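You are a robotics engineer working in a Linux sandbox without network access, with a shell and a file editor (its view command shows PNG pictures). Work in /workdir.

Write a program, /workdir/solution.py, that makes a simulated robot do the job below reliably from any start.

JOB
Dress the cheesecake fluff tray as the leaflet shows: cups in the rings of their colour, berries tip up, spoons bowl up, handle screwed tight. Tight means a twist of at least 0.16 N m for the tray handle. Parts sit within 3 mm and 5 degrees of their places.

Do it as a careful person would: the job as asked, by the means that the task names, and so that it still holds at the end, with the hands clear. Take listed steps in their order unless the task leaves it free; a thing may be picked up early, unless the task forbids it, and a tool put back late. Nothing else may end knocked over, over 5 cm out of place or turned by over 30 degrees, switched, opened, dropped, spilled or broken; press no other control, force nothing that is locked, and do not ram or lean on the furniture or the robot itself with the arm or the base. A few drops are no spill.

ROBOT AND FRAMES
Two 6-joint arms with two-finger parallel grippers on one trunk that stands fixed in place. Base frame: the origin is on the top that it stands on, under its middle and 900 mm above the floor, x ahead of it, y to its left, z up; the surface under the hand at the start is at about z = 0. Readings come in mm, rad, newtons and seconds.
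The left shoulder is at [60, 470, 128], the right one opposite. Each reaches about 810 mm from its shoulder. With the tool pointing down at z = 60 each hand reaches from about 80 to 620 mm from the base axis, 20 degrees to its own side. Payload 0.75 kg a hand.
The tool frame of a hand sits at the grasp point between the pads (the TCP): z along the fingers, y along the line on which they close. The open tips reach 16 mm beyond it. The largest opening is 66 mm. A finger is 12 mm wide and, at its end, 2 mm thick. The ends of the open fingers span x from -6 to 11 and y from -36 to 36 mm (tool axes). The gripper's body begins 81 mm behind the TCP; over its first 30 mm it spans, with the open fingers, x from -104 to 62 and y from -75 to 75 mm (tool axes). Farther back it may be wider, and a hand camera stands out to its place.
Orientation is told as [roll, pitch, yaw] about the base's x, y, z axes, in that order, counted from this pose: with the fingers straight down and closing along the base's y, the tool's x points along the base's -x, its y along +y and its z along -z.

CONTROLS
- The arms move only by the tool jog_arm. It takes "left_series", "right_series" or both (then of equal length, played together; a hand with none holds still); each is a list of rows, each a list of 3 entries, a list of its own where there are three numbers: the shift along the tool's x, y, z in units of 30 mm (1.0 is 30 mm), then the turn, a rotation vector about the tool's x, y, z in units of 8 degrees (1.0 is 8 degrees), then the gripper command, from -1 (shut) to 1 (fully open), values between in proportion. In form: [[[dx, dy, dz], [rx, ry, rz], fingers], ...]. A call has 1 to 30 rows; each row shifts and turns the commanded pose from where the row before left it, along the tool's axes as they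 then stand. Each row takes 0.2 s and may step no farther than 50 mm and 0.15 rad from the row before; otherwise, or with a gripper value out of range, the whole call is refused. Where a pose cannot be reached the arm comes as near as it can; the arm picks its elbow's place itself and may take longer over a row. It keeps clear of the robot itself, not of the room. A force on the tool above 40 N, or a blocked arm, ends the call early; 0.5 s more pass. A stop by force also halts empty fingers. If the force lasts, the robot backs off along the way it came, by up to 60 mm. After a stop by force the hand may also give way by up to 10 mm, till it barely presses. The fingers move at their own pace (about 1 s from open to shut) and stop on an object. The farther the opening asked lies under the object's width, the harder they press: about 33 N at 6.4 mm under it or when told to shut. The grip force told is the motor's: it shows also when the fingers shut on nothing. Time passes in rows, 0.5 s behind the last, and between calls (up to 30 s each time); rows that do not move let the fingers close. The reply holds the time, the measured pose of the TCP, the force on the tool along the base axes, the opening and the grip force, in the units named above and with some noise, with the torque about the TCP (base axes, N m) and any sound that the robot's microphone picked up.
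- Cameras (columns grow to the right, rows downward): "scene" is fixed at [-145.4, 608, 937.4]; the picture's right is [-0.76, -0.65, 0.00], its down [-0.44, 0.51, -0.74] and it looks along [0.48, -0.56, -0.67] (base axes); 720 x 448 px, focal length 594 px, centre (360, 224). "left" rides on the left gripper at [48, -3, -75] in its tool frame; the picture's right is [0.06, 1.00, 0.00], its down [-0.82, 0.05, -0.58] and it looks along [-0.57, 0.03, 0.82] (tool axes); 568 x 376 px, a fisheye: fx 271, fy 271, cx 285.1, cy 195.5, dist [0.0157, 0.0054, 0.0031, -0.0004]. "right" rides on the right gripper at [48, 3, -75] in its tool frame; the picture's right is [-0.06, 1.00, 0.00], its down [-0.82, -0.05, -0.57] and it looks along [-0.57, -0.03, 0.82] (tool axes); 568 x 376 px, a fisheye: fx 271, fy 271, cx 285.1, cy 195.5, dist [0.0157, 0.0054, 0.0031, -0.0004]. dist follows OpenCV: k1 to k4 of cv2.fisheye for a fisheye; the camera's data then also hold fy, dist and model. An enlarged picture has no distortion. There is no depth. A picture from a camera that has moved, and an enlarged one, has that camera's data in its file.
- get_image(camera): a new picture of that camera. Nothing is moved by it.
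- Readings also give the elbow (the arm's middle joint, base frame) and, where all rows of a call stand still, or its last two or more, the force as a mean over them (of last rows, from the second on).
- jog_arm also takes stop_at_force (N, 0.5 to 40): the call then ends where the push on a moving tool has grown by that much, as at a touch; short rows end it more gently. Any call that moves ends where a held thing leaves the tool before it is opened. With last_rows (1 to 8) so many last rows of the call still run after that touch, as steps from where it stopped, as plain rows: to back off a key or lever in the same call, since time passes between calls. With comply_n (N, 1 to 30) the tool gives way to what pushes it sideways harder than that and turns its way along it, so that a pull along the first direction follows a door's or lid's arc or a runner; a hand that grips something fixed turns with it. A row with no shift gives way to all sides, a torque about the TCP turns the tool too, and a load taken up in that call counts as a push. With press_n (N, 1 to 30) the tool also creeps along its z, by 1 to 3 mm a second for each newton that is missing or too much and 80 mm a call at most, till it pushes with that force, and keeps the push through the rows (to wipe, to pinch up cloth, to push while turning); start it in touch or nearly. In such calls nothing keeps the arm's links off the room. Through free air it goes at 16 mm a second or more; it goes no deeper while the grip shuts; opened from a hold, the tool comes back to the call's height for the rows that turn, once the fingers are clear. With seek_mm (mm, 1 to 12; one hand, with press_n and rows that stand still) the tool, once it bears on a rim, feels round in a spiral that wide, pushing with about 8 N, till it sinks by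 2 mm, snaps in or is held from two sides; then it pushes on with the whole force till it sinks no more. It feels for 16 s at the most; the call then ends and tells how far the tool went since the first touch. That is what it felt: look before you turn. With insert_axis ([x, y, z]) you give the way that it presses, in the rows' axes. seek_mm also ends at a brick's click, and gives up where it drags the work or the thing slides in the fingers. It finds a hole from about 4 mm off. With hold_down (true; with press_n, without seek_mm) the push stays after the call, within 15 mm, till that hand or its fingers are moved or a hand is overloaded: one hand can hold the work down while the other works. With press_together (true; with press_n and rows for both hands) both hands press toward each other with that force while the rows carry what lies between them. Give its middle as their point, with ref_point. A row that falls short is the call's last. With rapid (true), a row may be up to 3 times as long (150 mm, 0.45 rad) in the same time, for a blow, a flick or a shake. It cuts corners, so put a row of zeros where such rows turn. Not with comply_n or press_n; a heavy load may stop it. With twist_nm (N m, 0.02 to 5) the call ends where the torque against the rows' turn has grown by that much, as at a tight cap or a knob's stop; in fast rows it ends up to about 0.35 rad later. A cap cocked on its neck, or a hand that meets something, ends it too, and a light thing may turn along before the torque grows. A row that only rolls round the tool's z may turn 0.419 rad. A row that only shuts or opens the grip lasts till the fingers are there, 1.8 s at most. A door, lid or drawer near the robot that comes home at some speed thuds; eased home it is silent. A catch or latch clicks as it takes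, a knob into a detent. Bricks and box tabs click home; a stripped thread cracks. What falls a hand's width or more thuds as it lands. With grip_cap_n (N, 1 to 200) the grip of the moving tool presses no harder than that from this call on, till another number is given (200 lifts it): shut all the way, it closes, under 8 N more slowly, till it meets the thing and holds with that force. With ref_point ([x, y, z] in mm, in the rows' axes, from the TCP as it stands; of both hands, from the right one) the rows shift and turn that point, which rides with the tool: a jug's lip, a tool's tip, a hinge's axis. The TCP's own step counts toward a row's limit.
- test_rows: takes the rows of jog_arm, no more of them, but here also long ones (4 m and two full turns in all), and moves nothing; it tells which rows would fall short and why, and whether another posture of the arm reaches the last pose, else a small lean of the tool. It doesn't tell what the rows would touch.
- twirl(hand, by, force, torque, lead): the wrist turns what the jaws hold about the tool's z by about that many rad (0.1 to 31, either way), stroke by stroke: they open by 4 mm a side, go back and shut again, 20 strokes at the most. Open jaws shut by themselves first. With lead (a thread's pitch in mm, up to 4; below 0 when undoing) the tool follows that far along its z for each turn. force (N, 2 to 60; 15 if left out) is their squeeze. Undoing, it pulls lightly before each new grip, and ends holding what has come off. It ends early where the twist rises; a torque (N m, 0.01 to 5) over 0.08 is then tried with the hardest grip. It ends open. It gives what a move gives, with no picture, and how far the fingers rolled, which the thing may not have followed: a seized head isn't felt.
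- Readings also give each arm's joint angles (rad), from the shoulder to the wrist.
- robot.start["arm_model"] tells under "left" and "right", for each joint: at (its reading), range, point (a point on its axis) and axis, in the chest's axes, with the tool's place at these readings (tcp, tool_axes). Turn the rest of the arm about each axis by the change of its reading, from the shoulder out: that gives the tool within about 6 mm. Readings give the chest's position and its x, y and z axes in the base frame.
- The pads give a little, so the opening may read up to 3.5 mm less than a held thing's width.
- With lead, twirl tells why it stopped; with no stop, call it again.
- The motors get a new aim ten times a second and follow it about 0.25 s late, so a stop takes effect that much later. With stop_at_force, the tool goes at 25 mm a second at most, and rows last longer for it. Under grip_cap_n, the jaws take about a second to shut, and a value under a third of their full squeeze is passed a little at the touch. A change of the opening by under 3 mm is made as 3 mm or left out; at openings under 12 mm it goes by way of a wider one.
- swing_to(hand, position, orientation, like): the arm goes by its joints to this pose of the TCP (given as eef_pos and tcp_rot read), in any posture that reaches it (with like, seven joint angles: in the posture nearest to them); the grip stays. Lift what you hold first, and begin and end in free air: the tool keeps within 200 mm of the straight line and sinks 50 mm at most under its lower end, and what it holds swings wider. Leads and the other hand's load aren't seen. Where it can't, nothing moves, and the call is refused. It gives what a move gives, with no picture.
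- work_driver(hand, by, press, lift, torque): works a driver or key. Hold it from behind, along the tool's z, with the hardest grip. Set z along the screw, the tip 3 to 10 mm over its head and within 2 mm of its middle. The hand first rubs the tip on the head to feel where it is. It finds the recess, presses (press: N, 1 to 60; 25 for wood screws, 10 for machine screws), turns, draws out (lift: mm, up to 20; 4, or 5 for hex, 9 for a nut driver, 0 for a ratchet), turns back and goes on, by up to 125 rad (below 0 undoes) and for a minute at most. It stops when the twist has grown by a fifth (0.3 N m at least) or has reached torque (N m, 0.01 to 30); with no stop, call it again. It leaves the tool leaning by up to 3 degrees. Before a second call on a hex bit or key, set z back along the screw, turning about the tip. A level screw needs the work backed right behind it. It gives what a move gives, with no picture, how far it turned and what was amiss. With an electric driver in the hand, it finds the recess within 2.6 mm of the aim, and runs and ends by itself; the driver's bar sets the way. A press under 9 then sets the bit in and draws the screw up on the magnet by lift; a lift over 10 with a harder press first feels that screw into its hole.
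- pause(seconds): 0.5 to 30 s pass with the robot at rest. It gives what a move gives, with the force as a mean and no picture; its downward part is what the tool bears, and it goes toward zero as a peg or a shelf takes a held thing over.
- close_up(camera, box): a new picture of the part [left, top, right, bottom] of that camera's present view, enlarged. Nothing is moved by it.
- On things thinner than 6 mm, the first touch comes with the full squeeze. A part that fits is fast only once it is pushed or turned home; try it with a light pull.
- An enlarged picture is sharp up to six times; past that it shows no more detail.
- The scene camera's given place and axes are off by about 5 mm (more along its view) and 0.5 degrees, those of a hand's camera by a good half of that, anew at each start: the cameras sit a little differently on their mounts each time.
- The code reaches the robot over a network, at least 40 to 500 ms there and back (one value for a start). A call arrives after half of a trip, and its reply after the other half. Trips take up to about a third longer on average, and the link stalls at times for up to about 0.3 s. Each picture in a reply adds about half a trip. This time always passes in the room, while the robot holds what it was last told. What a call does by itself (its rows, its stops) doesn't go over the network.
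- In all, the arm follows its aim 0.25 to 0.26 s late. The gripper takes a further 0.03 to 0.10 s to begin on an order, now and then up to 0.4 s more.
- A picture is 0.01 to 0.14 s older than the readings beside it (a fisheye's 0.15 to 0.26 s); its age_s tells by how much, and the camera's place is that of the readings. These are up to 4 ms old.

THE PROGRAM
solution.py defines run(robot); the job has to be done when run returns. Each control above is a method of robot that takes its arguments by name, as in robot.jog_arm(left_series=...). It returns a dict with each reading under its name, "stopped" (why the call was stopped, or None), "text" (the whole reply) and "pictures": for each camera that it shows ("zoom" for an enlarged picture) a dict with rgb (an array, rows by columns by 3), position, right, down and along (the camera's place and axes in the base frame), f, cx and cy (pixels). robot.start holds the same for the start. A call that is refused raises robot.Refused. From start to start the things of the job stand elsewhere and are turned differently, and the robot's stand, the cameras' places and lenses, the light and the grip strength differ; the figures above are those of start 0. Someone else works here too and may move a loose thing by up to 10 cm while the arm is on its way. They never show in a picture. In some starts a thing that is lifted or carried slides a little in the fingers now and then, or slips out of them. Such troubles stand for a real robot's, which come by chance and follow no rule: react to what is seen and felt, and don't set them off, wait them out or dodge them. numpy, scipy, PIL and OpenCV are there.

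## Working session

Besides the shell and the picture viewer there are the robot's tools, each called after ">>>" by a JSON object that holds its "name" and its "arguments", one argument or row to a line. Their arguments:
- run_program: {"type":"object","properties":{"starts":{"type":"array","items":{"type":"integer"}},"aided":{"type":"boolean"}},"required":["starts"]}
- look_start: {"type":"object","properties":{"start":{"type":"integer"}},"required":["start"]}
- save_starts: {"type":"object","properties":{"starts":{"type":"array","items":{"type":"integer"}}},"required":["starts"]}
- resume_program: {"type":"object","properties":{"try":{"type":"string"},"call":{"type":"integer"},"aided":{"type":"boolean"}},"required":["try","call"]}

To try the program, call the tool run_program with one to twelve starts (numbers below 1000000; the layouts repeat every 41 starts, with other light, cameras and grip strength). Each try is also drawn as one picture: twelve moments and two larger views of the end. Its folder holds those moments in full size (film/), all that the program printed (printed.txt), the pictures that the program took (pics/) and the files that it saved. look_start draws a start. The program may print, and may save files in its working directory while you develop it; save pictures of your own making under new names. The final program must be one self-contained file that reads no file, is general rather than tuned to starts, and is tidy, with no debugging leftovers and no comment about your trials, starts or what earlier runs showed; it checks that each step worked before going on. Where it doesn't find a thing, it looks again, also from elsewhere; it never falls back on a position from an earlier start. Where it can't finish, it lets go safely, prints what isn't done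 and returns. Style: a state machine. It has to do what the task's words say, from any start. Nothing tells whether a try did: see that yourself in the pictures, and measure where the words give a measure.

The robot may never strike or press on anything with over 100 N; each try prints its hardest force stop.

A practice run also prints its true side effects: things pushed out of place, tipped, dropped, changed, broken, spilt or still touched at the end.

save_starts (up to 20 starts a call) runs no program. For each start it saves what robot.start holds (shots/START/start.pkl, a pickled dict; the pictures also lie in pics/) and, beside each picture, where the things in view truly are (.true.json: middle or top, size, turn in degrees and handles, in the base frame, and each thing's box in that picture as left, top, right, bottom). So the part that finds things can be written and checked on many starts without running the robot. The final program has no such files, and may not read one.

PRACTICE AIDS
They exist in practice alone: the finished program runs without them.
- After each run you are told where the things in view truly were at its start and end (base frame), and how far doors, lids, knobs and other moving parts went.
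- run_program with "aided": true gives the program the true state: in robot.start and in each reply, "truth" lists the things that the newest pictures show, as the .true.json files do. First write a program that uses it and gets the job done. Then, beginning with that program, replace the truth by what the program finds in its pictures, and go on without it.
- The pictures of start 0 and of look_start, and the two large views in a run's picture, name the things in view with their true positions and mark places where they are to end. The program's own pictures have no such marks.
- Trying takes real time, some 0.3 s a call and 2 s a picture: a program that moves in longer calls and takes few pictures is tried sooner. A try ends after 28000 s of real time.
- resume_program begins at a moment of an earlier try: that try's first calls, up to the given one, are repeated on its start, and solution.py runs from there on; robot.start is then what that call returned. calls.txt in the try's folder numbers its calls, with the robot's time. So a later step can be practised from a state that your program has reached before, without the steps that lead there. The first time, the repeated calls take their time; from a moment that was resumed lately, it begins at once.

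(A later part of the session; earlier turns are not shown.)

```bash
cd /workdir && cat src/50_room.py src/60_parts.py
```

```text
# ---------------------------------------------------------------- keeping clear

BACK_WALL, SIDE_WALL = 545.0, 640.0    # the room left to the arms: ahead of the robot and to either side
WAY_MARGIN = 11.0                      # clearance kept on the way, mm
IDLE_HAND = np.array([[0, 0, -20, 55], [0, 0, -90, 90], [-90, 0, -114, 45], [0, 0, -170, 55]], float)


def hand_spheres(opening):
    """Spheres (x, y, z, radius) that cover the gripper, tool frame."""
    spheres = []
    for depth in (0, 5, 11, 18, 26, 35, 45, 55, 66, 78):
        xs = np.linspace(-0.8 - 0.4 * min(depth, 68), 9.2 + 0.26 * min(depth, 68), 2 + depth // 15)
        ys = opening / 2 + np.linspace(0.1 * depth, 1.7 + 0.48 * depth, 2 + depth // 25)
        spheres += [(x, side * y, 15.3 - depth, 0.3) for x in xs for y in ys for side in (-1, 1)]
    spheres += [(x, y, -82, 11) for x in (-10, 10) for y in range(-68, 69, 17)]
    spheres += [(50, 0, -84, 14), (32, 0, -92, 14), (0, 0, -125, 42), (0, 0, -160, 42), (0, 0, -200, 42)]
    spheres += [(x, 0, -114, 32) for x in (-45, -75, -102)]
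    return np.array(spheres, float)


def arm_spheres(chain, angles):
    """Spheres that cover the arm from above its shoulder to its wrist."""
    joints = chain.real(angles)[2]
    shares = np.linspace(0, 1, 8)[:, None]
    centres = np.vstack([joints[1] + (0.5 + shares / 2) * (joints[2] - joints[1]),
                         joints[2] + shares * (joints[4] - joints[2])])
    return np.c_[centres, np.full(len(centres), 42.0)]


def carried(pose, spheres):
    return np.c_[apply(pose, spheres[:, :3]), spheres[:, 3]]


def hand_at(point, azimuth, tilt):
    """The tool pose that has the fingertips at a point."""
    rotation = hand_rotation(azimuth, tilt)
    return frame(point - rotation @ PINCH, rotation)


def between(start, goal, stride):
    change = difference(goal, start)
    steps = int(max(np.linalg.norm(change[:3]), 150 * np.linalg.norm(change[3:])) / stride) + 1
    return [nudge(start, change * share) for share in np.linspace(0, 1, steps + 1)]


def overlap(discs, spheres, gap):
    """Which discs (x, y, radius) come within a gap of the box that holds the spheres in plan."""
    low, high = (spheres[:, :2] - spheres[:, 3:]).min(0), (spheres[:, :2] + spheres[:, 3:]).max(0)
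    return np.all((discs[:, :2] + discs[:, 2:] + gap > low) & (discs[:, :2] - discs[:, 2:] - gap < high), 1)


class Room:
    """What an arm has to keep clear of: a floor, the walls, upright posts (x, y, radius, top) and spheres."""

    def __init__(self, floor, posts=(), spheres=()):
        self.floor = floor
        self.posts = np.reshape(posts, (-1, 4)).astype(float)
        self.spheres = np.reshape(spheres, (-1, 4)).astype(float)

    def clearance(self, spheres):
        """The least gap between these spheres and the room, up to a little over the margin."""
        centres, radii = spheres[:, :3], spheres[:, 3]
        x, y, z = centres.T
        gap = min(WAY_MARGIN + 2, (z - radii).min() - self.floor, SIDE_WALL - (np.abs(y) + radii).max(),
                  BACK_WALL + (0.25 * (z - BOARD) - x - radii).min())
        low = z - radii < self.posts[:, 3].max(initial=0) + gap
        if low.any():
            x, y, z, radius = spheres[low].T[..., None]
            near = (self.posts[:, 3] + gap > (z - radius).min()) & overlap(self.posts[:, :3], spheres[low], gap)
            px, py, girth, top = self.posts[near].T
            beside, above = np.hypot(x - px, y - py) - girth, z - top
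            apart = np.where((beside > 0) & (above > 0), np.hypot(beside, above), np.maximum(beside, above))
            gap = (apart - radius).min(initial=gap)
        near = self.spheres[overlap(self.spheres[:, [0, 1, 3]], spheres, gap)]
        return float((cdist(centres, near[:, :3]) - radii[:, None] - near[:, 3]).min(initial=gap))

    def along(self, poses, spheres):
        """The least clearance of spheres that ride with the tool through these poses."""
        return min(self.clearance(carried(pose, spheres)) for pose in poses)

    def admits(self, arm, path):
        """Whether there is a path of joint angles and the arm's links are clear all along it."""
        return path is not None and all(self.clearance(arm_spheres(arm.chain, angles)) > 0 for angles in path)

    def route(self, arm, goal, spheres):
        """Poses by which the hand, with these spheres, gets from where it is to the goal; None if there are none."""
        start = arm.pose
        ends = [(pose[:3, 3], self.along([pose], spheres) - 1.0) for pose in (start, goal)]
        if ends[1][1] < -1 or not self.admits(arm, arm.reach(goal)):
            return None

        def clear(pose):
            need = min([WAY_MARGIN] + [gap + np.linalg.norm((pose[:3, 3] - end) * [0.15, 0.15, 0.04])
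                                       for end, gap in ends])
            return self.along([pose], spheres) >= need

        def passable(*poses):
            return all(clear(step) for stride in (45.0, 10.0)
                       for a, b in zip(poses, poses[1:]) for step in between(a, b, stride))

        def gates(end):
            """Poses above an end, some drawn in toward the shoulder or pushed out, that lead straight to it."""
            inward = unit((arm.chain.shoulder - end[:3, 3]) * [1, 1, 0])
            poses = [shifted(end, rise * UP + back * inward)
                     for rise in (0, 12, 25, 40, 55, 70, 90, 115, 145, 180) for back in (0, 30, 70, -40)]
            return [end] + [pose for pose in poses[1:] if arm.chain.strain(pose) < 0.995 and passable(end, pose)]

        def ways():
            yield [start, goal]
            sideways = np.cross(UP, unit((goal - start)[:3, 3] * [1, 1, 0]))
            options = []
            for first, last, detour in product(gates(start), gates(goal), (0, 50, -50, 120, -120)):
                legs = np.linalg.norm(np.diff([pose[:3, 3] for pose in (start, first, last, goal)], axis=0), axis=1)
                options.append((legs @ [1.5, 1, 1.5] + 1.5 * abs(detour), first, detour, last))
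            for _, first, detour, last in sorted(options, key=lambda option: option[0]):
                middle = shifted(nudge(first, difference(last, first) / 2), detour * sideways)
                yield [first] + [middle] * (detour != 0) + [last]

        for way in islice((way for way in ways() if passable(*way)), 150):
            poses = [pose for pose in way if pose is not start and pose is not goal] + [goal]
            if self.admits(arm, arm.trace(poses)):
                return poses
        return None

    def postures(self, arm, choices, opening, way_in):
        """Of (penalty, tool pose, ...) choices, those that the arm can take by their way in, the best first."""
        spheres, rated = hand_spheres(opening), []
        for choice in choices:
            penalty, pose = choice[:2]
            askew = abs(wrap(bearing(facing(pose)) - bearing(pose[:3, 3] - arm.chain.shoulder)))
            if askew < 1.9 and arm.chain.strain(pose) < 0.99 and self.along([pose], spheres) > 2:
                way = way_in(pose)
                gap = self.along([step for a, b in zip(way, way[1:]) for step in between(a, b, 13.0)], spheres)
                strain = max(0.0, max(arm.chain.strain(step) for step in way) - 0.94)
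                if gap > 2:
                    rated.append((min(gap, 9) - 100 * strain - 1.5 * askew - penalty, way, choice))
        for _, way, choice in sorted(rated, key=lambda entry: -entry[0]):
            if self.admits(arm, arm.reach(*way)):
                yield choice


def vantage(arm, point, azimuth, slant, distance):
    """The tool pose whose camera sees a point, clear of the fingers, from this far and this slant off the vertical."""
    rotation = hand_rotation(azimuth, slant - np.radians(12))
    way = heading(azimuth) * np.sin(slant) - UP * np.cos(slant)
    return frame(point - distance * way - rotation @ arm.chain.mount[:3, 3], rotation)


# ---------------------------------------------------------------- the parts and their places

FLAVOURS = {"vanilla": (0.04, 0.14), "strawberry": (0.38, -0.04), "cocoa": (0.36, 0.28)}   # log R/G, log G/B
FLUFF = np.vstack([radius * around(16) for radius in (8, 14, 20)]) + UP * 62               # points of a cup's top


def tint(views, points):
    """The middling hue that pictures show at these points, as log R/G and log G/B."""
    colours = [np.full((1, 3), 255.0)]
    for view in views:
        pixels, shown = in_sight(view, points)
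        colours.append(view.colours(pixels)[shown])
    colours = np.vstack(colours)
    peak = colours.max(1)
    colours = colours[np.argsort(peak)[:max(8, np.sum(peak < 250))]] + 8
    return np.median(np.log(colours[:, :2] / colours[:, 1:]), 0)


def flavours(tints):
    """The flavour of each of up to six tints, two of each at the most."""
    names = [name for name in FLAVOURS for _ in range(2)]
    cost = [[np.sum((hue - FLAVOURS[name]) ** 2) for name in names] for hue in tints]
    return [names[column] for column in linear_sum_assignment(np.reshape(cost, (-1, 6)))[1]]


class Part:
    """A loose thing of the job: where it is believed to be, and how its kind is handled.

    Lengths are in mm. pinch is the height over its foot at which the fingertips take it, waist
    the same when it has fallen over, and tilts are the hand's leans in degrees, the best first.
    openings are those of the fingers on their way in and out, the second for tight places. hover
    is how far back and up from the part the hand waits and looks. The part is aimed from the
    heights over and low above its seat, trued up at the height near and let go at depth. sure is
    the score of a fit that counts.
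    """

    stand = None        # the shape that it comes standing in
    stands_alone = True
    azimuths = np.radians(np.arange(0, 360, 10))
    rises = (0,)        # how much higher it may be taken for want of room
    skews = (0, 180)    # the hand's azimuths from the axis of a fallen one, in degrees
    force = 200
    probe = 1.5         # how far to one side it is tried when it does not go in
    slide = (1.0, 0.6, 4.0), (0.008, 0.025, 0.0)    # how far it may sit off in the fingers: along, across, up
    play = (2.0, 2.0, 0.5), (0.015, 0.015, 0.0)     # and in its seat

    def __init__(self, arm, pose):
        self.arm, self.pose, self.opening = arm, pose, self.openings[0]
        self.flavour = self.seat = None
        self.lost, self.searches, self.attempts = False, 0, 0

    @property
    def middle(self):
        return apply(self.pose, UP * self.shape.height / 2)

    @property
    def tipped(self):
        return lean(self.pose) > np.radians(25)

    def spheres(self):
        """Spheres that cover the part and what it may slide by, in its own frame."""
        levels = zip(self.shape.radii[::2], self.shape.heights[::2])
        return np.array([[*(radius * spoke + height * UP), 2.0] for radius, height in [(8, -3), *levels]
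                         for spoke in around(4 if radius < 8 else 10)])

    def grasps(self):
        """(penalty, tool pose) for the ways in which the hand can take the part."""
        if not self.tipped:
            return [(2.0 * rank + rise, self.pose @ hand_at(UP * (self.pinch + rise), azimuth, np.radians(tilt)))
                    for rank, tilt in enumerate(self.tilts) for azimuth in self.azimuths for rise in self.rises]
        waist, axis = apply(self.pose, UP * self.waist), bearing(self.pose[:3, 2])
        skews = [skew for skew in np.radians(self.skews)
                 if np.ptp(self.shape.corners(self.pose) @ heading(axis + skew + np.pi / 2)) < self.opening - 5]
        return [(0.03 * abs(tilt) + 0.8 * rise + 5 * abs(np.sin(skew)),
                 hand_at(waist + UP * rise, axis + skew, np.radians(tilt)))
                for skew in skews for rise in (0, 3, 6)
                for tilt in (-42, -36, -28, -14, 0, 14, 28, 40, 48, 54, 60)]

    def way_in(self, tool):
        """The poses by which the open hand comes down to a pose round the part."""
        back, up = (0, 55) if self.tipped else self.hover
        return [shifted(tool, UP * up - back * facing(tool)), shifted(tool, UP * 0.7 * up), tool]

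    def rests(self, place):
        """The poses in which the part may come to rest in its seat."""
        return [place]

    def offset(self, pose, place):
        """How far, in plan, the part's middle at a pose is from where it should be."""
        return (apply(pose, UP * self.shape.height / 2) - place[:3, 3]) * [1, 1, 0]


class Cup(Part):
    name, count, shape, sure = "cup", 6, CUP, 0.43
    pinch, waist, tilts = 47.0, 42.0, (33, 38, 28, 43)
    openings, widths = (FULL_OPENING, 62.0), (50, 60)
    hover, lift, over, low, near, depth = (20, 53), 20, 42, 14, 3.5, -1.5
    tolerance = 3.2


class Spoon(Part):
    name, count, shape, sure = "spoon", 6, SPOON, 0.36
    pinch, waist, tilts = 63.0, 63.0, (48, 53, 43, 57, 37, 31)
    openings, widths = (30.0, 25.5), (0.3, 9)
    hover, lift, over, low, near, depth = (35, 20), 42, 46, 33, 5.0, -3.0
    stand, stands_alone, azimuths, rises = TUBE, False, np.radians([90, 270]), (0, 7)
    probe, tolerance = 2.0, 2.0
    slide = (0.5, 0.6, 4.0), (0.008, 0.008, 0.0)
    play = 0.4, (0.012, 0.012, 0.0)

    def offset(self, pose, place):
        """The sleeve leaves a spoon room to be off only across its blade."""
        return place[:3, 0] * (super().offset(pose, place) @ place[:3, 0])

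    def rests(self, place):
        pivot = upright(place) @ frame(UP * 13)
        return [pivot @ frame([0, 0, 0], rot(np.radians([along, across, 0]))) @ frame(-UP * 13)
                for along in (-2.3, 0, 2.3) for across in range(-8, 9, 2)]


class Berry(Part):
    name, count, shape, sure = "berry", 6, BERRY, 0.5
    pinch, waist, tilts = 14.0, 13.0, (24, 31, 38, 17, 44, 50)
    openings, widths = (40.0, 34.0), (20, 35)
    hover, lift, over, low, near, depth = (4, 48), 20, 26, 10, 3.0, 0.0
    skews, force, probe, tolerance = range(0, 360, 20), 6.3, 0.0, 1.9
    slide = (0.5, 0.6, 4.0), (0.005, 0.005, 0.0)


class Handle(Part):
    name, count, shape, sure = "handle", 1, HANDLE, 0.45
    pinch, waist, tilts = 124.0, 98.0, (26, 30, 22, 34)
    openings, widths = (44.0, 38.0), (7, 33)
    hover, lift, over, low, near, depth = (15, 50), 30, 24, 13, 3.0, -1.0
    stands_alone, tolerance = False, 4.0
    slide = (1.0, 0.6, 4.0), (0.008, 0.012, 0.0)
    play = (0.5, 0.5, 4.0), (0.03, 0.03, 0.0)


class Seat:
    """A place on the tray for one part, as the point where its foot goes in the tray's frame."""

    def __init__(self, kind, place, flavour=None, rests_on=None):
        self.kind, self.place, self.flavour, self.rests_on = kind, place, flavour, rests_on
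        self.part, self.done = None, False
        self.blocked = 0            # how often the part would not go in
        self.bias = np.zeros(3)     # how far to aim off, going by how its part came to rest before
        self.offset = None          # how far off its part stands, if a slight shift will put that right
        self.put = None             # where the arm took the part to be as it let go, tray frame, and its grasp

    def __str__(self):
        return " ".join(filter(None, [self.flavour, self.kind.name]))

    def take(self, part):
        self.part, part.seat = part, self

    def vacate(self):
        self.part.seat = None
        self.part, self.done, self.offset, self.put = None, False, None, None


def posts(shape, pose):
    """Upright posts (x, y, radius, top) that hold a shape, each for one length of it."""
    points = shape.corners(pose)
    pieces = 4 if shape is BERRY else 1 + int(shape.height * np.sin(lean(pose)) / max(12, shape.radius))
    found = []
    for piece in np.array_split(points[np.argsort(points @ pose[:3, 2])], pieces):
        centre = (piece.min(0) + piece.max(0))[:2] / 2
        found.append([*centre, np.linalg.norm(piece[:, :2] - centre, axis=1).max(), piece[:, 2].max()])
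    return found


class Table:
    """What is known of the board, the tray, its seats, the parts and the stands they came in."""

    DISH = 60.0         # height of the hollow in the fluff over a cup's foot
    WELL = 9.0          # depth of a ring's well
    THREAD = 9.0        # height over the deck at which the handle rests before it is screwed down
    BOSS = 3.0          # and after
    LEAN = 0.04         # a spoon stands firmest with an edge against its sleeve

    def __init__(self, tray, views):
        self.tray, self.parts, self.stands = tray, [], []
        self.board, self.board_size = find_board(views, tray)
        rings = flavours([tint(views, apply(tray, well + 26 * around(24))) for well in WELLS])
        cups = [Seat(Cup, well - UP * self.WELL, flavour) for well, flavour in zip(WELLS, rings)]
        self.seats = (cups + [Seat(Spoon, sleeve + UP * 0.5) for sleeve in SLEEVES]
                      + [Seat(Berry, cup.place + UP * self.DISH, rests_on=cup) for cup in cups]
                      + [Seat(Handle, UP * self.THREAD)])

    def spot(self, seat):
        """Where a seat's part is to stand; a berry goes between the middles of its ring and of its cup."""
        spot, under = apply(self.tray, seat.place), seat.rests_on
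        return spot + (under.part.pose[:3, 3] - spot) * [0.5, 0.5, 0] if under and under.done else spot

    def on_tray(self, point):
        return span(point, self.tray[:3, 3]) < TRAY_RADIUS

    def on_board(self, point, margin):
        return np.all(np.abs(apply(invert(self.board), point)[..., :2]) < self.board_size - margin, -1)

    def seated(self, seat, like):
        """The due pose in a seat that is most like another; a spoon's blade lies along the vanilla rings' line."""
        pose = upright(frame(self.spot(seat), like[:3, :3]))
        if seat.kind is not Spoon:
            return pose
        vanilla = next(ring for ring in self.seats if ring.flavour == "vanilla")
        line = unit(self.tray[:3, :3] @ vanilla.place * [1, 1, 0])
        pose = spun(pose, wrap(2 * (bearing(line) - bearing(pose[:3, 1]))) / 2)
        return nudge(pose, np.r_[0, 0, 0, self.LEAN * np.cross(UP, line)])

    def screwed_down(self):
        seat = self.seats[-1]
        return seat.done and seat.part.pose[2, 3] < DECK + (self.THREAD + self.BOSS) / 2

    def move_tray(self, tray):
        for part in self.parts:
            if part.seat:
                part.pose = tray @ invert(self.tray) @ part.pose
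        self.tray = tray

    def fittings(self):
        """The tray's own shapes."""
        return ([(PLATE, self.tray), (STUD, self.tray)] + [(RING, self.tray @ frame(well)) for well in WELLS]
                + [(SLEEVE, self.tray @ frame(sleeve)) for sleeve in SLEEVES])

    def things(self, *without):
        """The shapes of the stands and the parts, but for these."""
        return self.stands + [(part.shape, part.pose) for part in self.parts if part not in without and not part.lost]

    def solids(self, *without):
        return self.fittings() + self.things(*without)

    def posts(self, *without):
        return np.vstack([posts(*solid) for solid in self.solids(*without)])

    def sight_tray(self, view, spot, *without, held=(), cups=True):
        """How the tray lies round a spot as one picture shows it: the move from where it is believed, or None."""
        filled = [seat.part for seat in self.seats[:6] if cups and seat.done and seat.part not in without]
        near, far = [], self.things(*without, *filled) + list(held)
        for shape, pose in self.fittings() + [(CUP, cup.pose) for cup in filled]:
            (near if shape is PLATE or span(pose[:3, 3], spot) < 115 else far).append((shape, pose))
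        for spread in (2.0, 7.0):
            fit = Fit(view, near, frame(spot), covariance([spread, spread, 1.5], 0.0025 * spread), far)
            if fit.score > 0.38:
                return fit.pose @ frame(-spot)
        return None

    def is_free(self, pose, shape):
        """Whether a shape at this pose can be there, for all that is known."""
        core = apply(pose, (shape.mesh * [0.6, 0.6, 0.8] + UP * 0.1 * shape.height)[::2].reshape(-1, 3))
        under_tray = self.on_tray(core.mean(0)) and core[:, 2].min() < DECK - self.WELL - 2
        return not under_tray and not any(other.holds(apply(invert(place), core)).any()
                                          for other, place in self.things() if shape is not SPOON or other is not TUBE)

    def at_rest(self, shape, pose):
        """A pose that was seen, trued up if the shape stands or lies on something level."""
        pose = upright(pose) if lean(pose) < np.radians(30 if shape is BERRY else 4) else pose
        gaps = np.array([0.0, BOARD, DECK, DECK - self.WELL + self.DISH]) - shape.corners(pose)[:, 2].min()
        gap = gaps[np.abs(gaps).argmin()]
        return shifted(pose, UP * gap * (abs(gap) < 3.5))

    def is_open(self, seat, part):
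        """Whether a seat waits for this part, with nothing else lying in it."""
        strays = [other for other in self.parts if other is not part and not (other.seat or other.lost)]
        return (not seat.done and seat.kind is type(part) and seat.flavour == part.flavour
                and (seat.part is part or not (seat.part or part.seat))
                and (seat.rests_on is None or seat.rests_on.done)
                and all(span(other.middle, self.spot(seat)) > part.shape.radius + 8 for other in strays))

    def free_places(self, part, shoulder):
        """A few places on the board with room round them, handy to a shoulder."""
        places = apply(self.board, lattice([0, 0], self.board_size, 25.0, [0.0]).reshape(-1, 3))
        others = self.posts(part)
        room = (cdist(places[:, :2], others[:, :2]) - others[:, 2]).min(1)
        rating = np.minimum(room, 75) - 0.2 * np.abs(np.linalg.norm((places - shoulder)[:, :2], axis=1) - 350)
        usable = self.on_board(places, 65) & (room > part.shape.height / 2 + 20)
        return places[usable][np.argsort(-rating[usable])][:9:3]

    def rate(self, kind, views, poses, tipped=False, stand=False):
        """(score, pose) for those of these rough poses that suit the pictures and are free, the best first."""
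        shapes, others, found = [kind.shape] + [kind.stand] * stand, self.solids(), []
        doubt = covariance(2.5, 0.12) if tipped else covariance([3, 3, 0.5], [0.005, 0.005, 0.25 * kind.shape.flat])
        for pose in poses:
            if self.is_free(pose, kind.shape):
                middle = frame(apply(pose, UP * kind.shape.height / 2 * tipped))
                seen, score, _ = observe(views, [(shape, pose) for shape in shapes], middle, doubt, others)
                pose = seen @ invert(middle) @ pose
                found.append((score, pose if tipped else upright(pose)))
        best = []
        for score, pose in sorted(found, key=lambda entry: -entry[0]):
            if all(span(pose[:3, 3], other[:3, 3]) > 1.7 * kind.shape.radius for _, other in best):
                best.append((score, pose))
        return best

    def leaning(self, part, views):
        """The pose of a flat part that stands in a stand, with the lean along its blade that the pictures show."""
        doubt = covariance(0.3, [0.03, 0.005, 0.0], part.pose[:3, :3])
        seen = observe(views, [(part.shape, part.pose)], part.pose, doubt, self.solids(part), (1.3, 0.003))[0]
        angle = np.clip(rotvec(part.pose[:3, :3].T @ seen[:3, :3])[0], -self.LEAN, self.LEAN)
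        return part.pose @ frame([0, 0, 0], rot([angle, 0.0, 0.0]))

    def find_standing(self, kind, views, centre, reach):
        """(score, pose) of what the pictures show of this kind standing at the height of centre, the best first."""
        shapes, poses = [kind.shape] + [kind.stand] * (kind.stand is not None), []
        for yaw in np.radians([0, 60, 120] if kind.shape.flat else [0]):
            poses += scan_standing(views, shapes, spun(frame(centre), yaw), reach, self.solids())
        poses = [pose for pose in poses if self.on_board(pose[:3, 3], 16)
                 and span(pose[:3, 3], self.tray[:3, 3]) > TRAY_RADIUS + 0.6 * kind.shape.radius]
        if kind is Cup:
            poses = [pose for pose in poses
                     if cdist([tint(views, apply(pose, FLUFF))], list(FLAVOURS.values())).min() < 0.3]
        return self.rate(kind, views, poses, stand=kind.stand is not None)

    def find_anywhere(self, part, views, centre, reach):
        """(score, pose) of what may be a lost part round a centre, standing or not, the best first."""
        kind = type(part)
        if kind is Berry:
            known = [other.middle for other in self.parts if isinstance(other, Berry) and not other.lost]
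            poses = [self.turn_berry(views, point) for point in scan_red(views, centre, reach, known)]
            return self.rate(kind, views, poses, tipped=True)
        found = self.find_standing(kind, views, np.r_[centre[:2], BOARD], reach)
        poses = [self.seated(seat, np.eye(4)) for seat in self.seats if seat.kind is kind and not seat.part]
        for level in (BOARD, DECK, DECK + CUP.height - self.WELL):
            for pose in scan_lying(views, kind.shape, np.r_[centre[:2], level], reach):
                middle = apply(pose, UP * kind.shape.height / 2)
                if self.on_board(middle, 0) and self.on_tray(middle) == (level > BOARD):
                    poses.append(pose)
        if kind is Cup:
            poses += scan_standing(views, [CUP], frame(self.tray[:3, 3]), TRAY_RADIUS, self.solids(), 4)
        return sorted(found + self.rate(kind, views, poses + [part.pose], tipped=True), key=lambda entry: -entry[0])

    def turn_berry(self, views, point):
        """The pose of the berry whose thickest part is at a point."""
        turns = [on_side(azimuth, angle) for angle in np.radians(np.arange(0, 180, 21))
                 for azimuth in np.linspace(0, 2 * np.pi, 1 + int(16 * np.sin(angle)), endpoint=False)]
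        poses = [frame(point - 13.0 * turn[:, 2], turn) for turn in turns]
        return likeliest(views, BERRY, poses, self.solids(), 1.5)
```

```bash
cd /workdir && sed -n 1,380p src/70_job.py
```

```text
# ---------------------------------------------------------------- the job

class Job:
    """The state machine. Each state is a method that gives the next state, or None at the end."""

    SURVEYS = 3
    ATTEMPTS = 10       # tries with one part
    SEARCHES = 5        # searches in a row for one part
    INSPECTIONS = 16
    TROUBLES = 60
    # azimuth from the arm's side and tilt of the hand in degrees, its distance back and its height
    SURVEY_POSES = [(0, 0, 0, 250), (90, 0, 40, 220), (55, 15, 60, 220), (90, 30, 50, 200), (30, 30, 40, 200),
                    (55, 45, 20, 190), (140, 0, 0, 220), (200, -25, 0, 240), (120, 0, 20, 220), (55, 20, 70, 260)]

    def __init__(self, robot):
        self.robot = robot
        self.arms = [Arm(robot, "right"), Arm(robot, "left")]
        self.table = None
        self.part = self.seat = None    # the part being handled and its seat; no seat while it is set aside
        self.grasp = self.goal = None   # the tool's pose on the part, and the part's pose where it is to go
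        self.held = None                # the part's pose on the tool while it is held
        self.barred = set()             # (seat, part) for which there is no way as things stand
        self.unseen = set()             # the kinds of part that were handled since the last inspection
        self.surveys = self.inspections = self.troubles = 0
        self.engaged = False            # whether the working hand is down at its part
        self.tray_doubted = self.tray_confirmed = self.tight = False

    def run(self):
        state = self.survey
        while state:
            try:
                state = state()
            except (Trouble, self.robot.Refused, np.linalg.LinAlgError) as trouble:
                print("In %s: %s." % (state.__name__, trouble))
                self.troubles, self.tray_doubted = self.troubles + 1, isinstance(trouble, TrayMoved)
                state = None if state == self.finish else self.recover if self.troubles < self.TROUBLES else self.finish
        self.report()

    # ---- moving about

    def other(self, arm):
        return self.arms[arm is self.arms[0]]

    def by_distance(self, point):
        return sorted(self.arms, key=lambda arm: span(arm.chain.shoulder, point))

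    def try_go(self, arm, goal):
        """Moves the hand, with what it holds, clear of everything to a pose. Tells whether there was a way."""
        spheres, load, other = hand_spheres(arm.opening), [], self.other(arm)
        if self.held is not None:
            load = [self.part]
            if arm is self.part.arm:
                spheres = np.vstack([spheres, carried(self.held, self.part.spheres())])
        body = np.vstack([carried(other.pose, IDLE_HAND), arm_spheres(other.chain, other.angles)])
        if self.table and self.table.parts:
            room = Room(BOARD, self.table.posts(*load), body)
        else:
            room = Room(BOARD + 95, spheres=body)
        poses = room.route(arm, goal, spheres)
        if poses:
            arm.move(*poses)
        return bool(poses)

    def go(self, arm, goal):
        if not self.try_go(arm, goal):
            raise Trouble("no clear way for the %s hand" % arm.side)

    def park(self, arm):
        pose = hand_at(np.array([300.0, arm.sign * 370.0, 300.0]), -0.4 * arm.sign, 0.0)
        if span(arm.pose[:3, 3], pose[:3, 3]) > 20 or arm.pose[2, 3] < 280:
            self.go(arm, pose)

    def call_in(self, arm):
        """Sends the other arm out of this one's way."""
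        self.park(self.other(arm))

    def face(self, arm, point, turn, slant, distance):
        """Turns a hand's camera on a point, at this slant or as near to it as the arm reaches. Tells if it could.

        turn is the azimuth from the line between the shoulder and the point; angles are in degrees.
        """
        self.call_in(arm)
        azimuth = bearing(point - arm.chain.shoulder) + arm.sign * np.radians(turn)
        return any(self.try_go(arm, vantage(arm, point, azimuth, np.radians(slant + more), distance + farther))
                   for more in (0, 7, 14, 22, 30) for farther in (0, 45))

    def watch(self, arm, point, stations):
        """Pictures of a point from those stations (turn, slant, distance) that can be reached."""
        return [arm.look() for station in stations if self.face(arm, point, *station)]

    # ---- getting to know the place

    def survey(self):
        """Finds the tray, calibrates each arm on it and takes stock of the parts on that arm's side."""
        self.table, self.surveys = None, self.surveys + 1
        tray, sightings, views = self.find_tray(self.arms), {}, {}
        for arm in self.arms:
            sightings[arm], views[arm] = self.sight_from_all_round(arm, tray)
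            tray = self.calibrate(sightings, views, tray)
        overviews = {arm: self.overview(arm, tray, [(-30, 240), (70, 320), (-30, 330)]) for arm in self.arms[::-1]}
        self.table = Table(tray, [arm.posed(view) for arm in self.arms for view in views[arm] + overviews[arm]])
        for kind in (Cup, Berry, Handle, Spoon):
            self.take_stock(kind, overviews)
        if len(self.table.parts) < len(self.table.seats) and self.surveys < self.SURVEYS:
            return self.survey
        return self.choose

    def find_tray(self, arms):
        """The tray's pose, up to a sixth of a turn."""
        for (x, y), arm in product([(320, 0), (320, 130), (320, -130), (400, 0), (320, 260), (320, -260)], arms):
            if self.face(arm, np.array([x, y, DECK]), 20, 15, 280):
                view = arm.look()
                pose = spot_tray(view)
                if pose is not None:
                    pose, _, share = fit_tray(view, pose)
                    if share > 0.3:
                        return frame(view.hit(view.project(pose[:3, 3]), DECK), upright(pose)[:3, :3])
        raise Trouble("the tray is not to be seen")

    def sight_from_all_round(self, arm, tray):
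        """Sightings of the tray from many postures of an arm, and the pictures taken for them."""
        self.call_in(arm)
        sightings, views = [], []
        for azimuth, tilt, back, height in self.SURVEY_POSES:
            azimuth = -arm.sign * np.radians(azimuth)
            place = np.array([tray[0, 3] - 20, tray[1, 3] + arm.sign * 50, height]) - heading(azimuth) * back
            inward = unit((arm.chain.shoulder - place) * [1, 1, 0])
            if not any(self.try_go(arm, frame(place + more * inward, hand_rotation(azimuth, np.radians(tilt))))
                       for more in (0, 35, 70)):
                continue
            views.append(arm.look())
            seen = spot_tray(views[-1])
            if seen is not None:
                seen, information, share = fit_tray(views[-1], turned_like(seen, tray))
                if share > 0.4:
                    sightings.append(sighting(views[-1], tray, seen, information))
                    arm.chain.calibrate(sightings, None)
        if len(sightings) < 5:
            raise Trouble("the %s camera saw too little of the tray" % arm.side)
        return sightings, views

    def calibrate(self, sightings, views, tray):
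        """Fits the arms' errors to their sightings. Gives the tray's pose when the shoulders are where they belong."""
        seen, due = ([arm.chain.shoulder * [1, 1, 0] for arm in sightings],
                     [arm.chain.points[1] * [1, 1, 0] for arm in sightings])
        turn = rot(UP * (bearing(due[-1] - due[0]) - bearing(seen[-1] - seen[0])))
        move = frame(np.mean(due, 0), turn) @ frame(-np.mean(seen, 0))
        for arm in sightings:
            sightings[arm] = [(angles, move @ pose, weight) for angles, pose, weight in sightings[arm]]
            misfits = arm.chain.calibrate(sightings[arm], fit_fingers(views[arm], arm.chain.mount))
            if np.sum(misfits > 6) > 1:
                raise Trouble("the %s camera's views of the tray disagree" % arm.side)
        return move @ tray

    def overview(self, arm, tray, places):
        """Pictures of the arm's side of the board from places (ahead, aside) of the tray."""
        self.call_in(arm)
        places = [np.array([tray[0, 3] + ahead, tray[1, 3] + arm.sign * aside, 320]) for ahead, aside in places]
        return [arm.look() for place in places
                if any(self.try_go(arm, frame(place - [back, 0, 0], hand_rotation(0.0, np.radians(tilt))))
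                       for back, tilt in ((0, -10), (20, -3), (45, 5)))]

    def take_stock(self, kind, overviews):
        """Adds the parts of one kind to the table, with more pictures from elsewhere while some are missing."""
        table = self.table
        for more in ([], [(20, 190), (60, 260)], [(-90, 280), (20, 400)]):
            found = []
            for arm, views in overviews.items():
                views += self.overview(arm, table.tray, more) if more else []
                centre = np.array([table.board[0, 3], table.tray[1, 3] + arm.sign * 280, BOARD])
                seen = [(score, pose, views) for score, pose in table.find_standing(kind, views, centre, (165, 180))]
                if kind.stand:
                    seen = self.look_closer(arm, kind, [pose for score, pose, _ in seen[:8] if score > 0.3])
                found += [(score, kind(arm, pose), shown) for score, pose, shown in seen if score > kind.sure]
            found = [entry[1:] for entry in sorted(found, key=lambda entry: -entry[0])[:kind.count]]
            if len(found) == kind.count:
                break
        table.parts += [part for part, _ in found]
        for part, views in found if kind.stand else []:
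            table.stands.append((kind.stand, part.pose))
            part.pose = table.leaning(part, views)
        if kind is Cup:
            tints = [tint(views, apply(part.pose, FLUFF)) for part, views in found]
            for (part, _), flavour in zip(found, flavours(tints)):
                part.flavour = flavour

    def look_closer(self, arm, kind, poses):
        """(score, pose, pictures) for slim parts in their stands, from enlarged pictures."""
        found = []
        while poses:
            group = [pose for pose in poses if span(pose[:3, 3], poses[0][:3, 3]) < 190]
            poses = [pose for pose in poses if span(pose[:3, 3], poses[0][:3, 3]) >= 190]
            points = [apply(pose, UP * height) for pose in group for height in (0, kind.shape.height)]
            views = [arm.look_at(points) for turn in (0, -35) if self.face(arm, np.mean(points, 0), turn, 32, 250)]
            found += [(score, pose, views) for score, pose in self.table.rate(kind, views, group, stand=True)]
        return found

    # ---- choosing and planning

    def choose(self):
        """Picks the next seat in the leaflet's order and the part for it, or the step that is due."""
        table = self.table
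        for self.part in table.parts:
            if self.part.lost and self.part.searches < self.SEARCHES:
                return self.search
        for kind in (Cup, Spoon, Berry, Handle):
            pairs = [(seat, part) for seat in table.seats for part in table.parts
                     if seat.kind is kind and table.is_open(seat, part) and (seat, part) not in self.barred
                     and not part.lost and part.attempts < self.ATTEMPTS]
            if pairs:
                self.seat, self.part = min(pairs, key=self.urgency)
                return self.approach if self.part.seat or self.table.on_tray(self.part.middle) else self.glance
            if kind in (Cup, Berry) and kind in self.unseen and self.inspections < self.INSPECTIONS:
                return self.inspect
        self.seat, self.part = table.seats[-1], table.seats[-1].part
        if self.seat.done and not self.tight and self.part.attempts < self.ATTEMPTS:
            self.part.attempts += 1
            return self.screw
        return self.inspect if self.unseen and self.inspections < self.INSPECTIONS else self.finish

    def urgency(self, pair):
        """Parts that lie on the tray come first and go to the nearest seat; then the farthest seat is served."""
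        seat, part = pair
        spot, shoulder = self.table.spot(seat), part.arm.chain.shoulder
        if self.table.on_tray(part.middle):
            return 0, span(part.middle, spot), 0
        return 1 + part.tipped, -round(span(spot, shoulder)), span(part.middle, shoulder)

    def plans(self):
        """(arm, grasp, seat, goal): ways to take the part and set it down with the hand clear, the best first.

        A fallen part that cannot go straight to its seat is stood up on the board, or else laid down there better.
        """
        part, table = self.part, self.table
        room = Room(BOARD, table.posts(part))
        if self.seat.offset is not None:
            put, grasp = self.seat.put
            if room.along(part.way_in(table.tray @ put @ grasp), hand_spheres(part.opening)) > 0:
                part.pose = table.tray @ put
                yield part.arm, grasp, self.seat, shifted(part.pose, -self.seat.offset)
            self.seat.offset = None
        ways = [(self.seat, self.seated_goals)]
        if part.tipped:
            ways = [(None, self.standing_goals) if part.stands_alone else ways[0], (None, self.lying_goals)]
        for part.opening in part.openings:
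            grasps = {}
            for arm in self.by_distance(part.middle):
                takes = room.postures(arm, part.grasps(), part.opening, part.way_in)
                grasps[arm] = [invert(part.pose) @ tool for _, tool in islice(takes, 120 if part.tipped else 40)]
            for (seat, goals), arm in product(ways, grasps):
                for grasp in grasps[arm]:
                    goal = self.best_goal(arm, grasp, seat, goals(arm, grasp))
                    if goal is not None:
                        yield arm, grasp, seat, goal

    def seated_goals(self, arm, grasp):
        """(penalty, pose) for the part in its seat."""
        part = self.part
        poses = [spun(part.pose, turn) for turn in ((0, np.pi) if part.shape.flat else part.azimuths)]
        return [(0.0, self.table.seated(self.seat, pose)) for pose in poses]

    def standing_goals(self, arm, grasp):
        """(penalty, pose) for the part standing at a free place, leaning no more than it will right itself from."""
        if abs(grasp[2, 1]) > 0.15:
            return []
        shape = self.part.shape
        return [(0.5 * abs(angle), shape.resting(rot(UP * turn) @ rot(grasp[:3, 1] * np.radians(angle)), place))
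                for place in self.table.free_places(self.part, arm.chain.shoulder)
                for turn in Part.azimuths[::2] for angle in (0, -7, 7, -13, 13)]

    def lying_goals(self, arm, grasp):
        """(penalty, pose) for the part as it lies now, but at a free place and best with its top toward the arm."""
        part = self.part
        return [(6 * abs(turn), part.shape.resting(rot(UP * (angle + turn)) @ part.pose[:3, :3], place))
                for place in self.table.free_places(part, arm.chain.shoulder)
                for angle in [bearing(arm.chain.shoulder - place) - bearing(part.pose[:3, 2])]
                for turn in np.radians(np.arange(-160, 181, 20))]

    def best_goal(self, arm, grasp, seat, goals):
        """The goal that suits the hand best, or None."""
        part = self.part
        room = Room(BOARD, self.table.posts(part, seat and seat.rests_on and seat.rests_on.part))
        puts = room.postures(arm, [(penalty, goal @ grasp, goal) for penalty, goal in goals], part.opening,
                             lambda tool: [shifted(tool, UP * part.over)] + part.way_in(tool))
        return next((goal for _, _, goal in puts), None)

    # ---- one part after the other

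    def glance(self):
        """Looks down on the part on the way to it, to see that it and the things round it are where they were."""
        point = self.part.middle
        views = self.watch(self.by_distance(point)[0], point, [(0, 16, 280)])
        return self.approach if self.roll_call(views) else self.choose

    def roll_call(self, views, *without):
        """Notes which loose parts the pictures ought to show and do not. Tells whether all were there."""
        table, missing = self.table, []
        for part in table.parts:
            near = [view for view in views if np.linalg.norm(view.eye - part.middle) < 360]
            if near and not (part.lost or part.seat or part.stand or part in without):
                pivot, doubt = frame(part.middle), covariance([3, 3, 1], 0.01)
                seen, score, shown = observe(near, [(part.shape, part.pose)], pivot, doubt, table.solids(part))
                if shown > 0.7 and score < 0.7 * part.sure:
                    missing.append(part)
                elif score > part.sure and span(seen[:3, 3], part.middle) > 4:
                    part.pose = shifted(part.pose, (seen[:3, 3] - part.middle) * [1, 1, 0])
        for part in missing:
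            self.lose(part)
        return not missing

    def approach(self):
        """Brings the open hand near the part and sees exactly where it stands."""
        part, table, due = self.part, self.table, self.seat
        for arm, grasp, seat, goal in islice(self.plans(), 6):
            self.call_in(arm)
            if abs(arm.opening - part.opening) > 2:
                arm.set_opening(part.opening)
            if self.try_go(arm, part.way_in(part.pose @ grasp)[0]):
                part.arm, self.grasp, self.seat, self.goal = arm, grasp, seat, goal
                break
        else:
            self.barred |= {(seat, part) for seat in table.seats if part.tipped or seat is due}
            return self.choose
        part.attempts += 1
        if due.offset is not None:
            return self.grip
        view = self.picture_of(part.pose)
        if not self.sight_part(view):
            self.lose(part)
        if not self.roll_call([view], part) or part.lost:
            return self.choose
        way = part.way_in(part.pose @ self.grasp)
        return self.grip if Room(BOARD, table.posts(part)).along(way, hand_spheres(part.opening)) > -1 else self.choose

    def sight_part(self, view):
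        """Corrects the part's pose by a picture from the hand that hovers over it. Tells whether that shows it."""
        part, table, pose = self.part, self.table, self.part.pose
        others, doubt = table.solids(part), covariance([2.5, 2.5, 1.3], [0.01, 0.01, 0])
        if part.seat:
            seen = self.sight_seat(part.seat, part.arm.look())
            pose, doubt = seen @ pose, covariance([2.0, 2.0, 0.5], [0.01, 0.01, 0])
            if part.stand:
                part.pose = pose
                return True
        elif part.tipped:
            doubt = covariance(2.0, 0.07)
        stands = [stand for stand in table.stands if span(stand[1][:3, 3], pose[:3, 3]) < 6 and not part.tipped]
        if stands:
            others = [solid for solid in others if span(solid[1][:3, 3], pose[:3, 3]) > 6]
        pivot = frame(apply(pose, UP * part.waist * part.tipped))
        fit = Fit(view, [(part.shape, pose)] + stands, pivot, doubt, others)
        if fit.score > part.sure:
            pose = fit.pose @ invert(pivot) @ pose
            part.pose = frame(pose[:3, 3], part.pose[:3, :3]) if lean(pose) < np.radians(4) else pose
        return fit.score > part.sure

    def picture_of(self, pose):
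        """A picture from the working hand of the part at this pose."""
        arm = self.part.arm
        return arm.look() if isinstance(self.part, Cup) else arm.look_at(self.part.shape.corners(pose), 45)

    def sight_seat(self, seat, view, insist=False):
        """The move from where a seat is believed to where the working hand's camera sees it."""
        part, table = self.part, self.table
        spot = table.spot(seat)
        held = [(part.shape, part.pose if self.held is None else view.hand @ self.held)]
        seen = table.sight_tray(view, spot, part, held=held)
        if seen is None and insist:
            raise TrayMoved("the tray is not where it was")
        seen = np.eye(4) if seen is None else seen
        if seat.kind is Spoon:
            sleeve = frame(apply(seen, spot - UP * 0.5))
            others = [(shape, seen @ pose) for shape, pose in table.things(part)] + held
            view = part.arm.look_at(apply(sleeve, UP * SLEEVE.height))
            fit = Fit(view, [(SLEEVE, sleeve)], sleeve, covariance([0.8, 0.8, 0.2], 0.001), others)
            if fit.score > 0.4:
                seen = fit.pose @ invert(sleeve) @ seen
        return seen

    def grip(self):
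```

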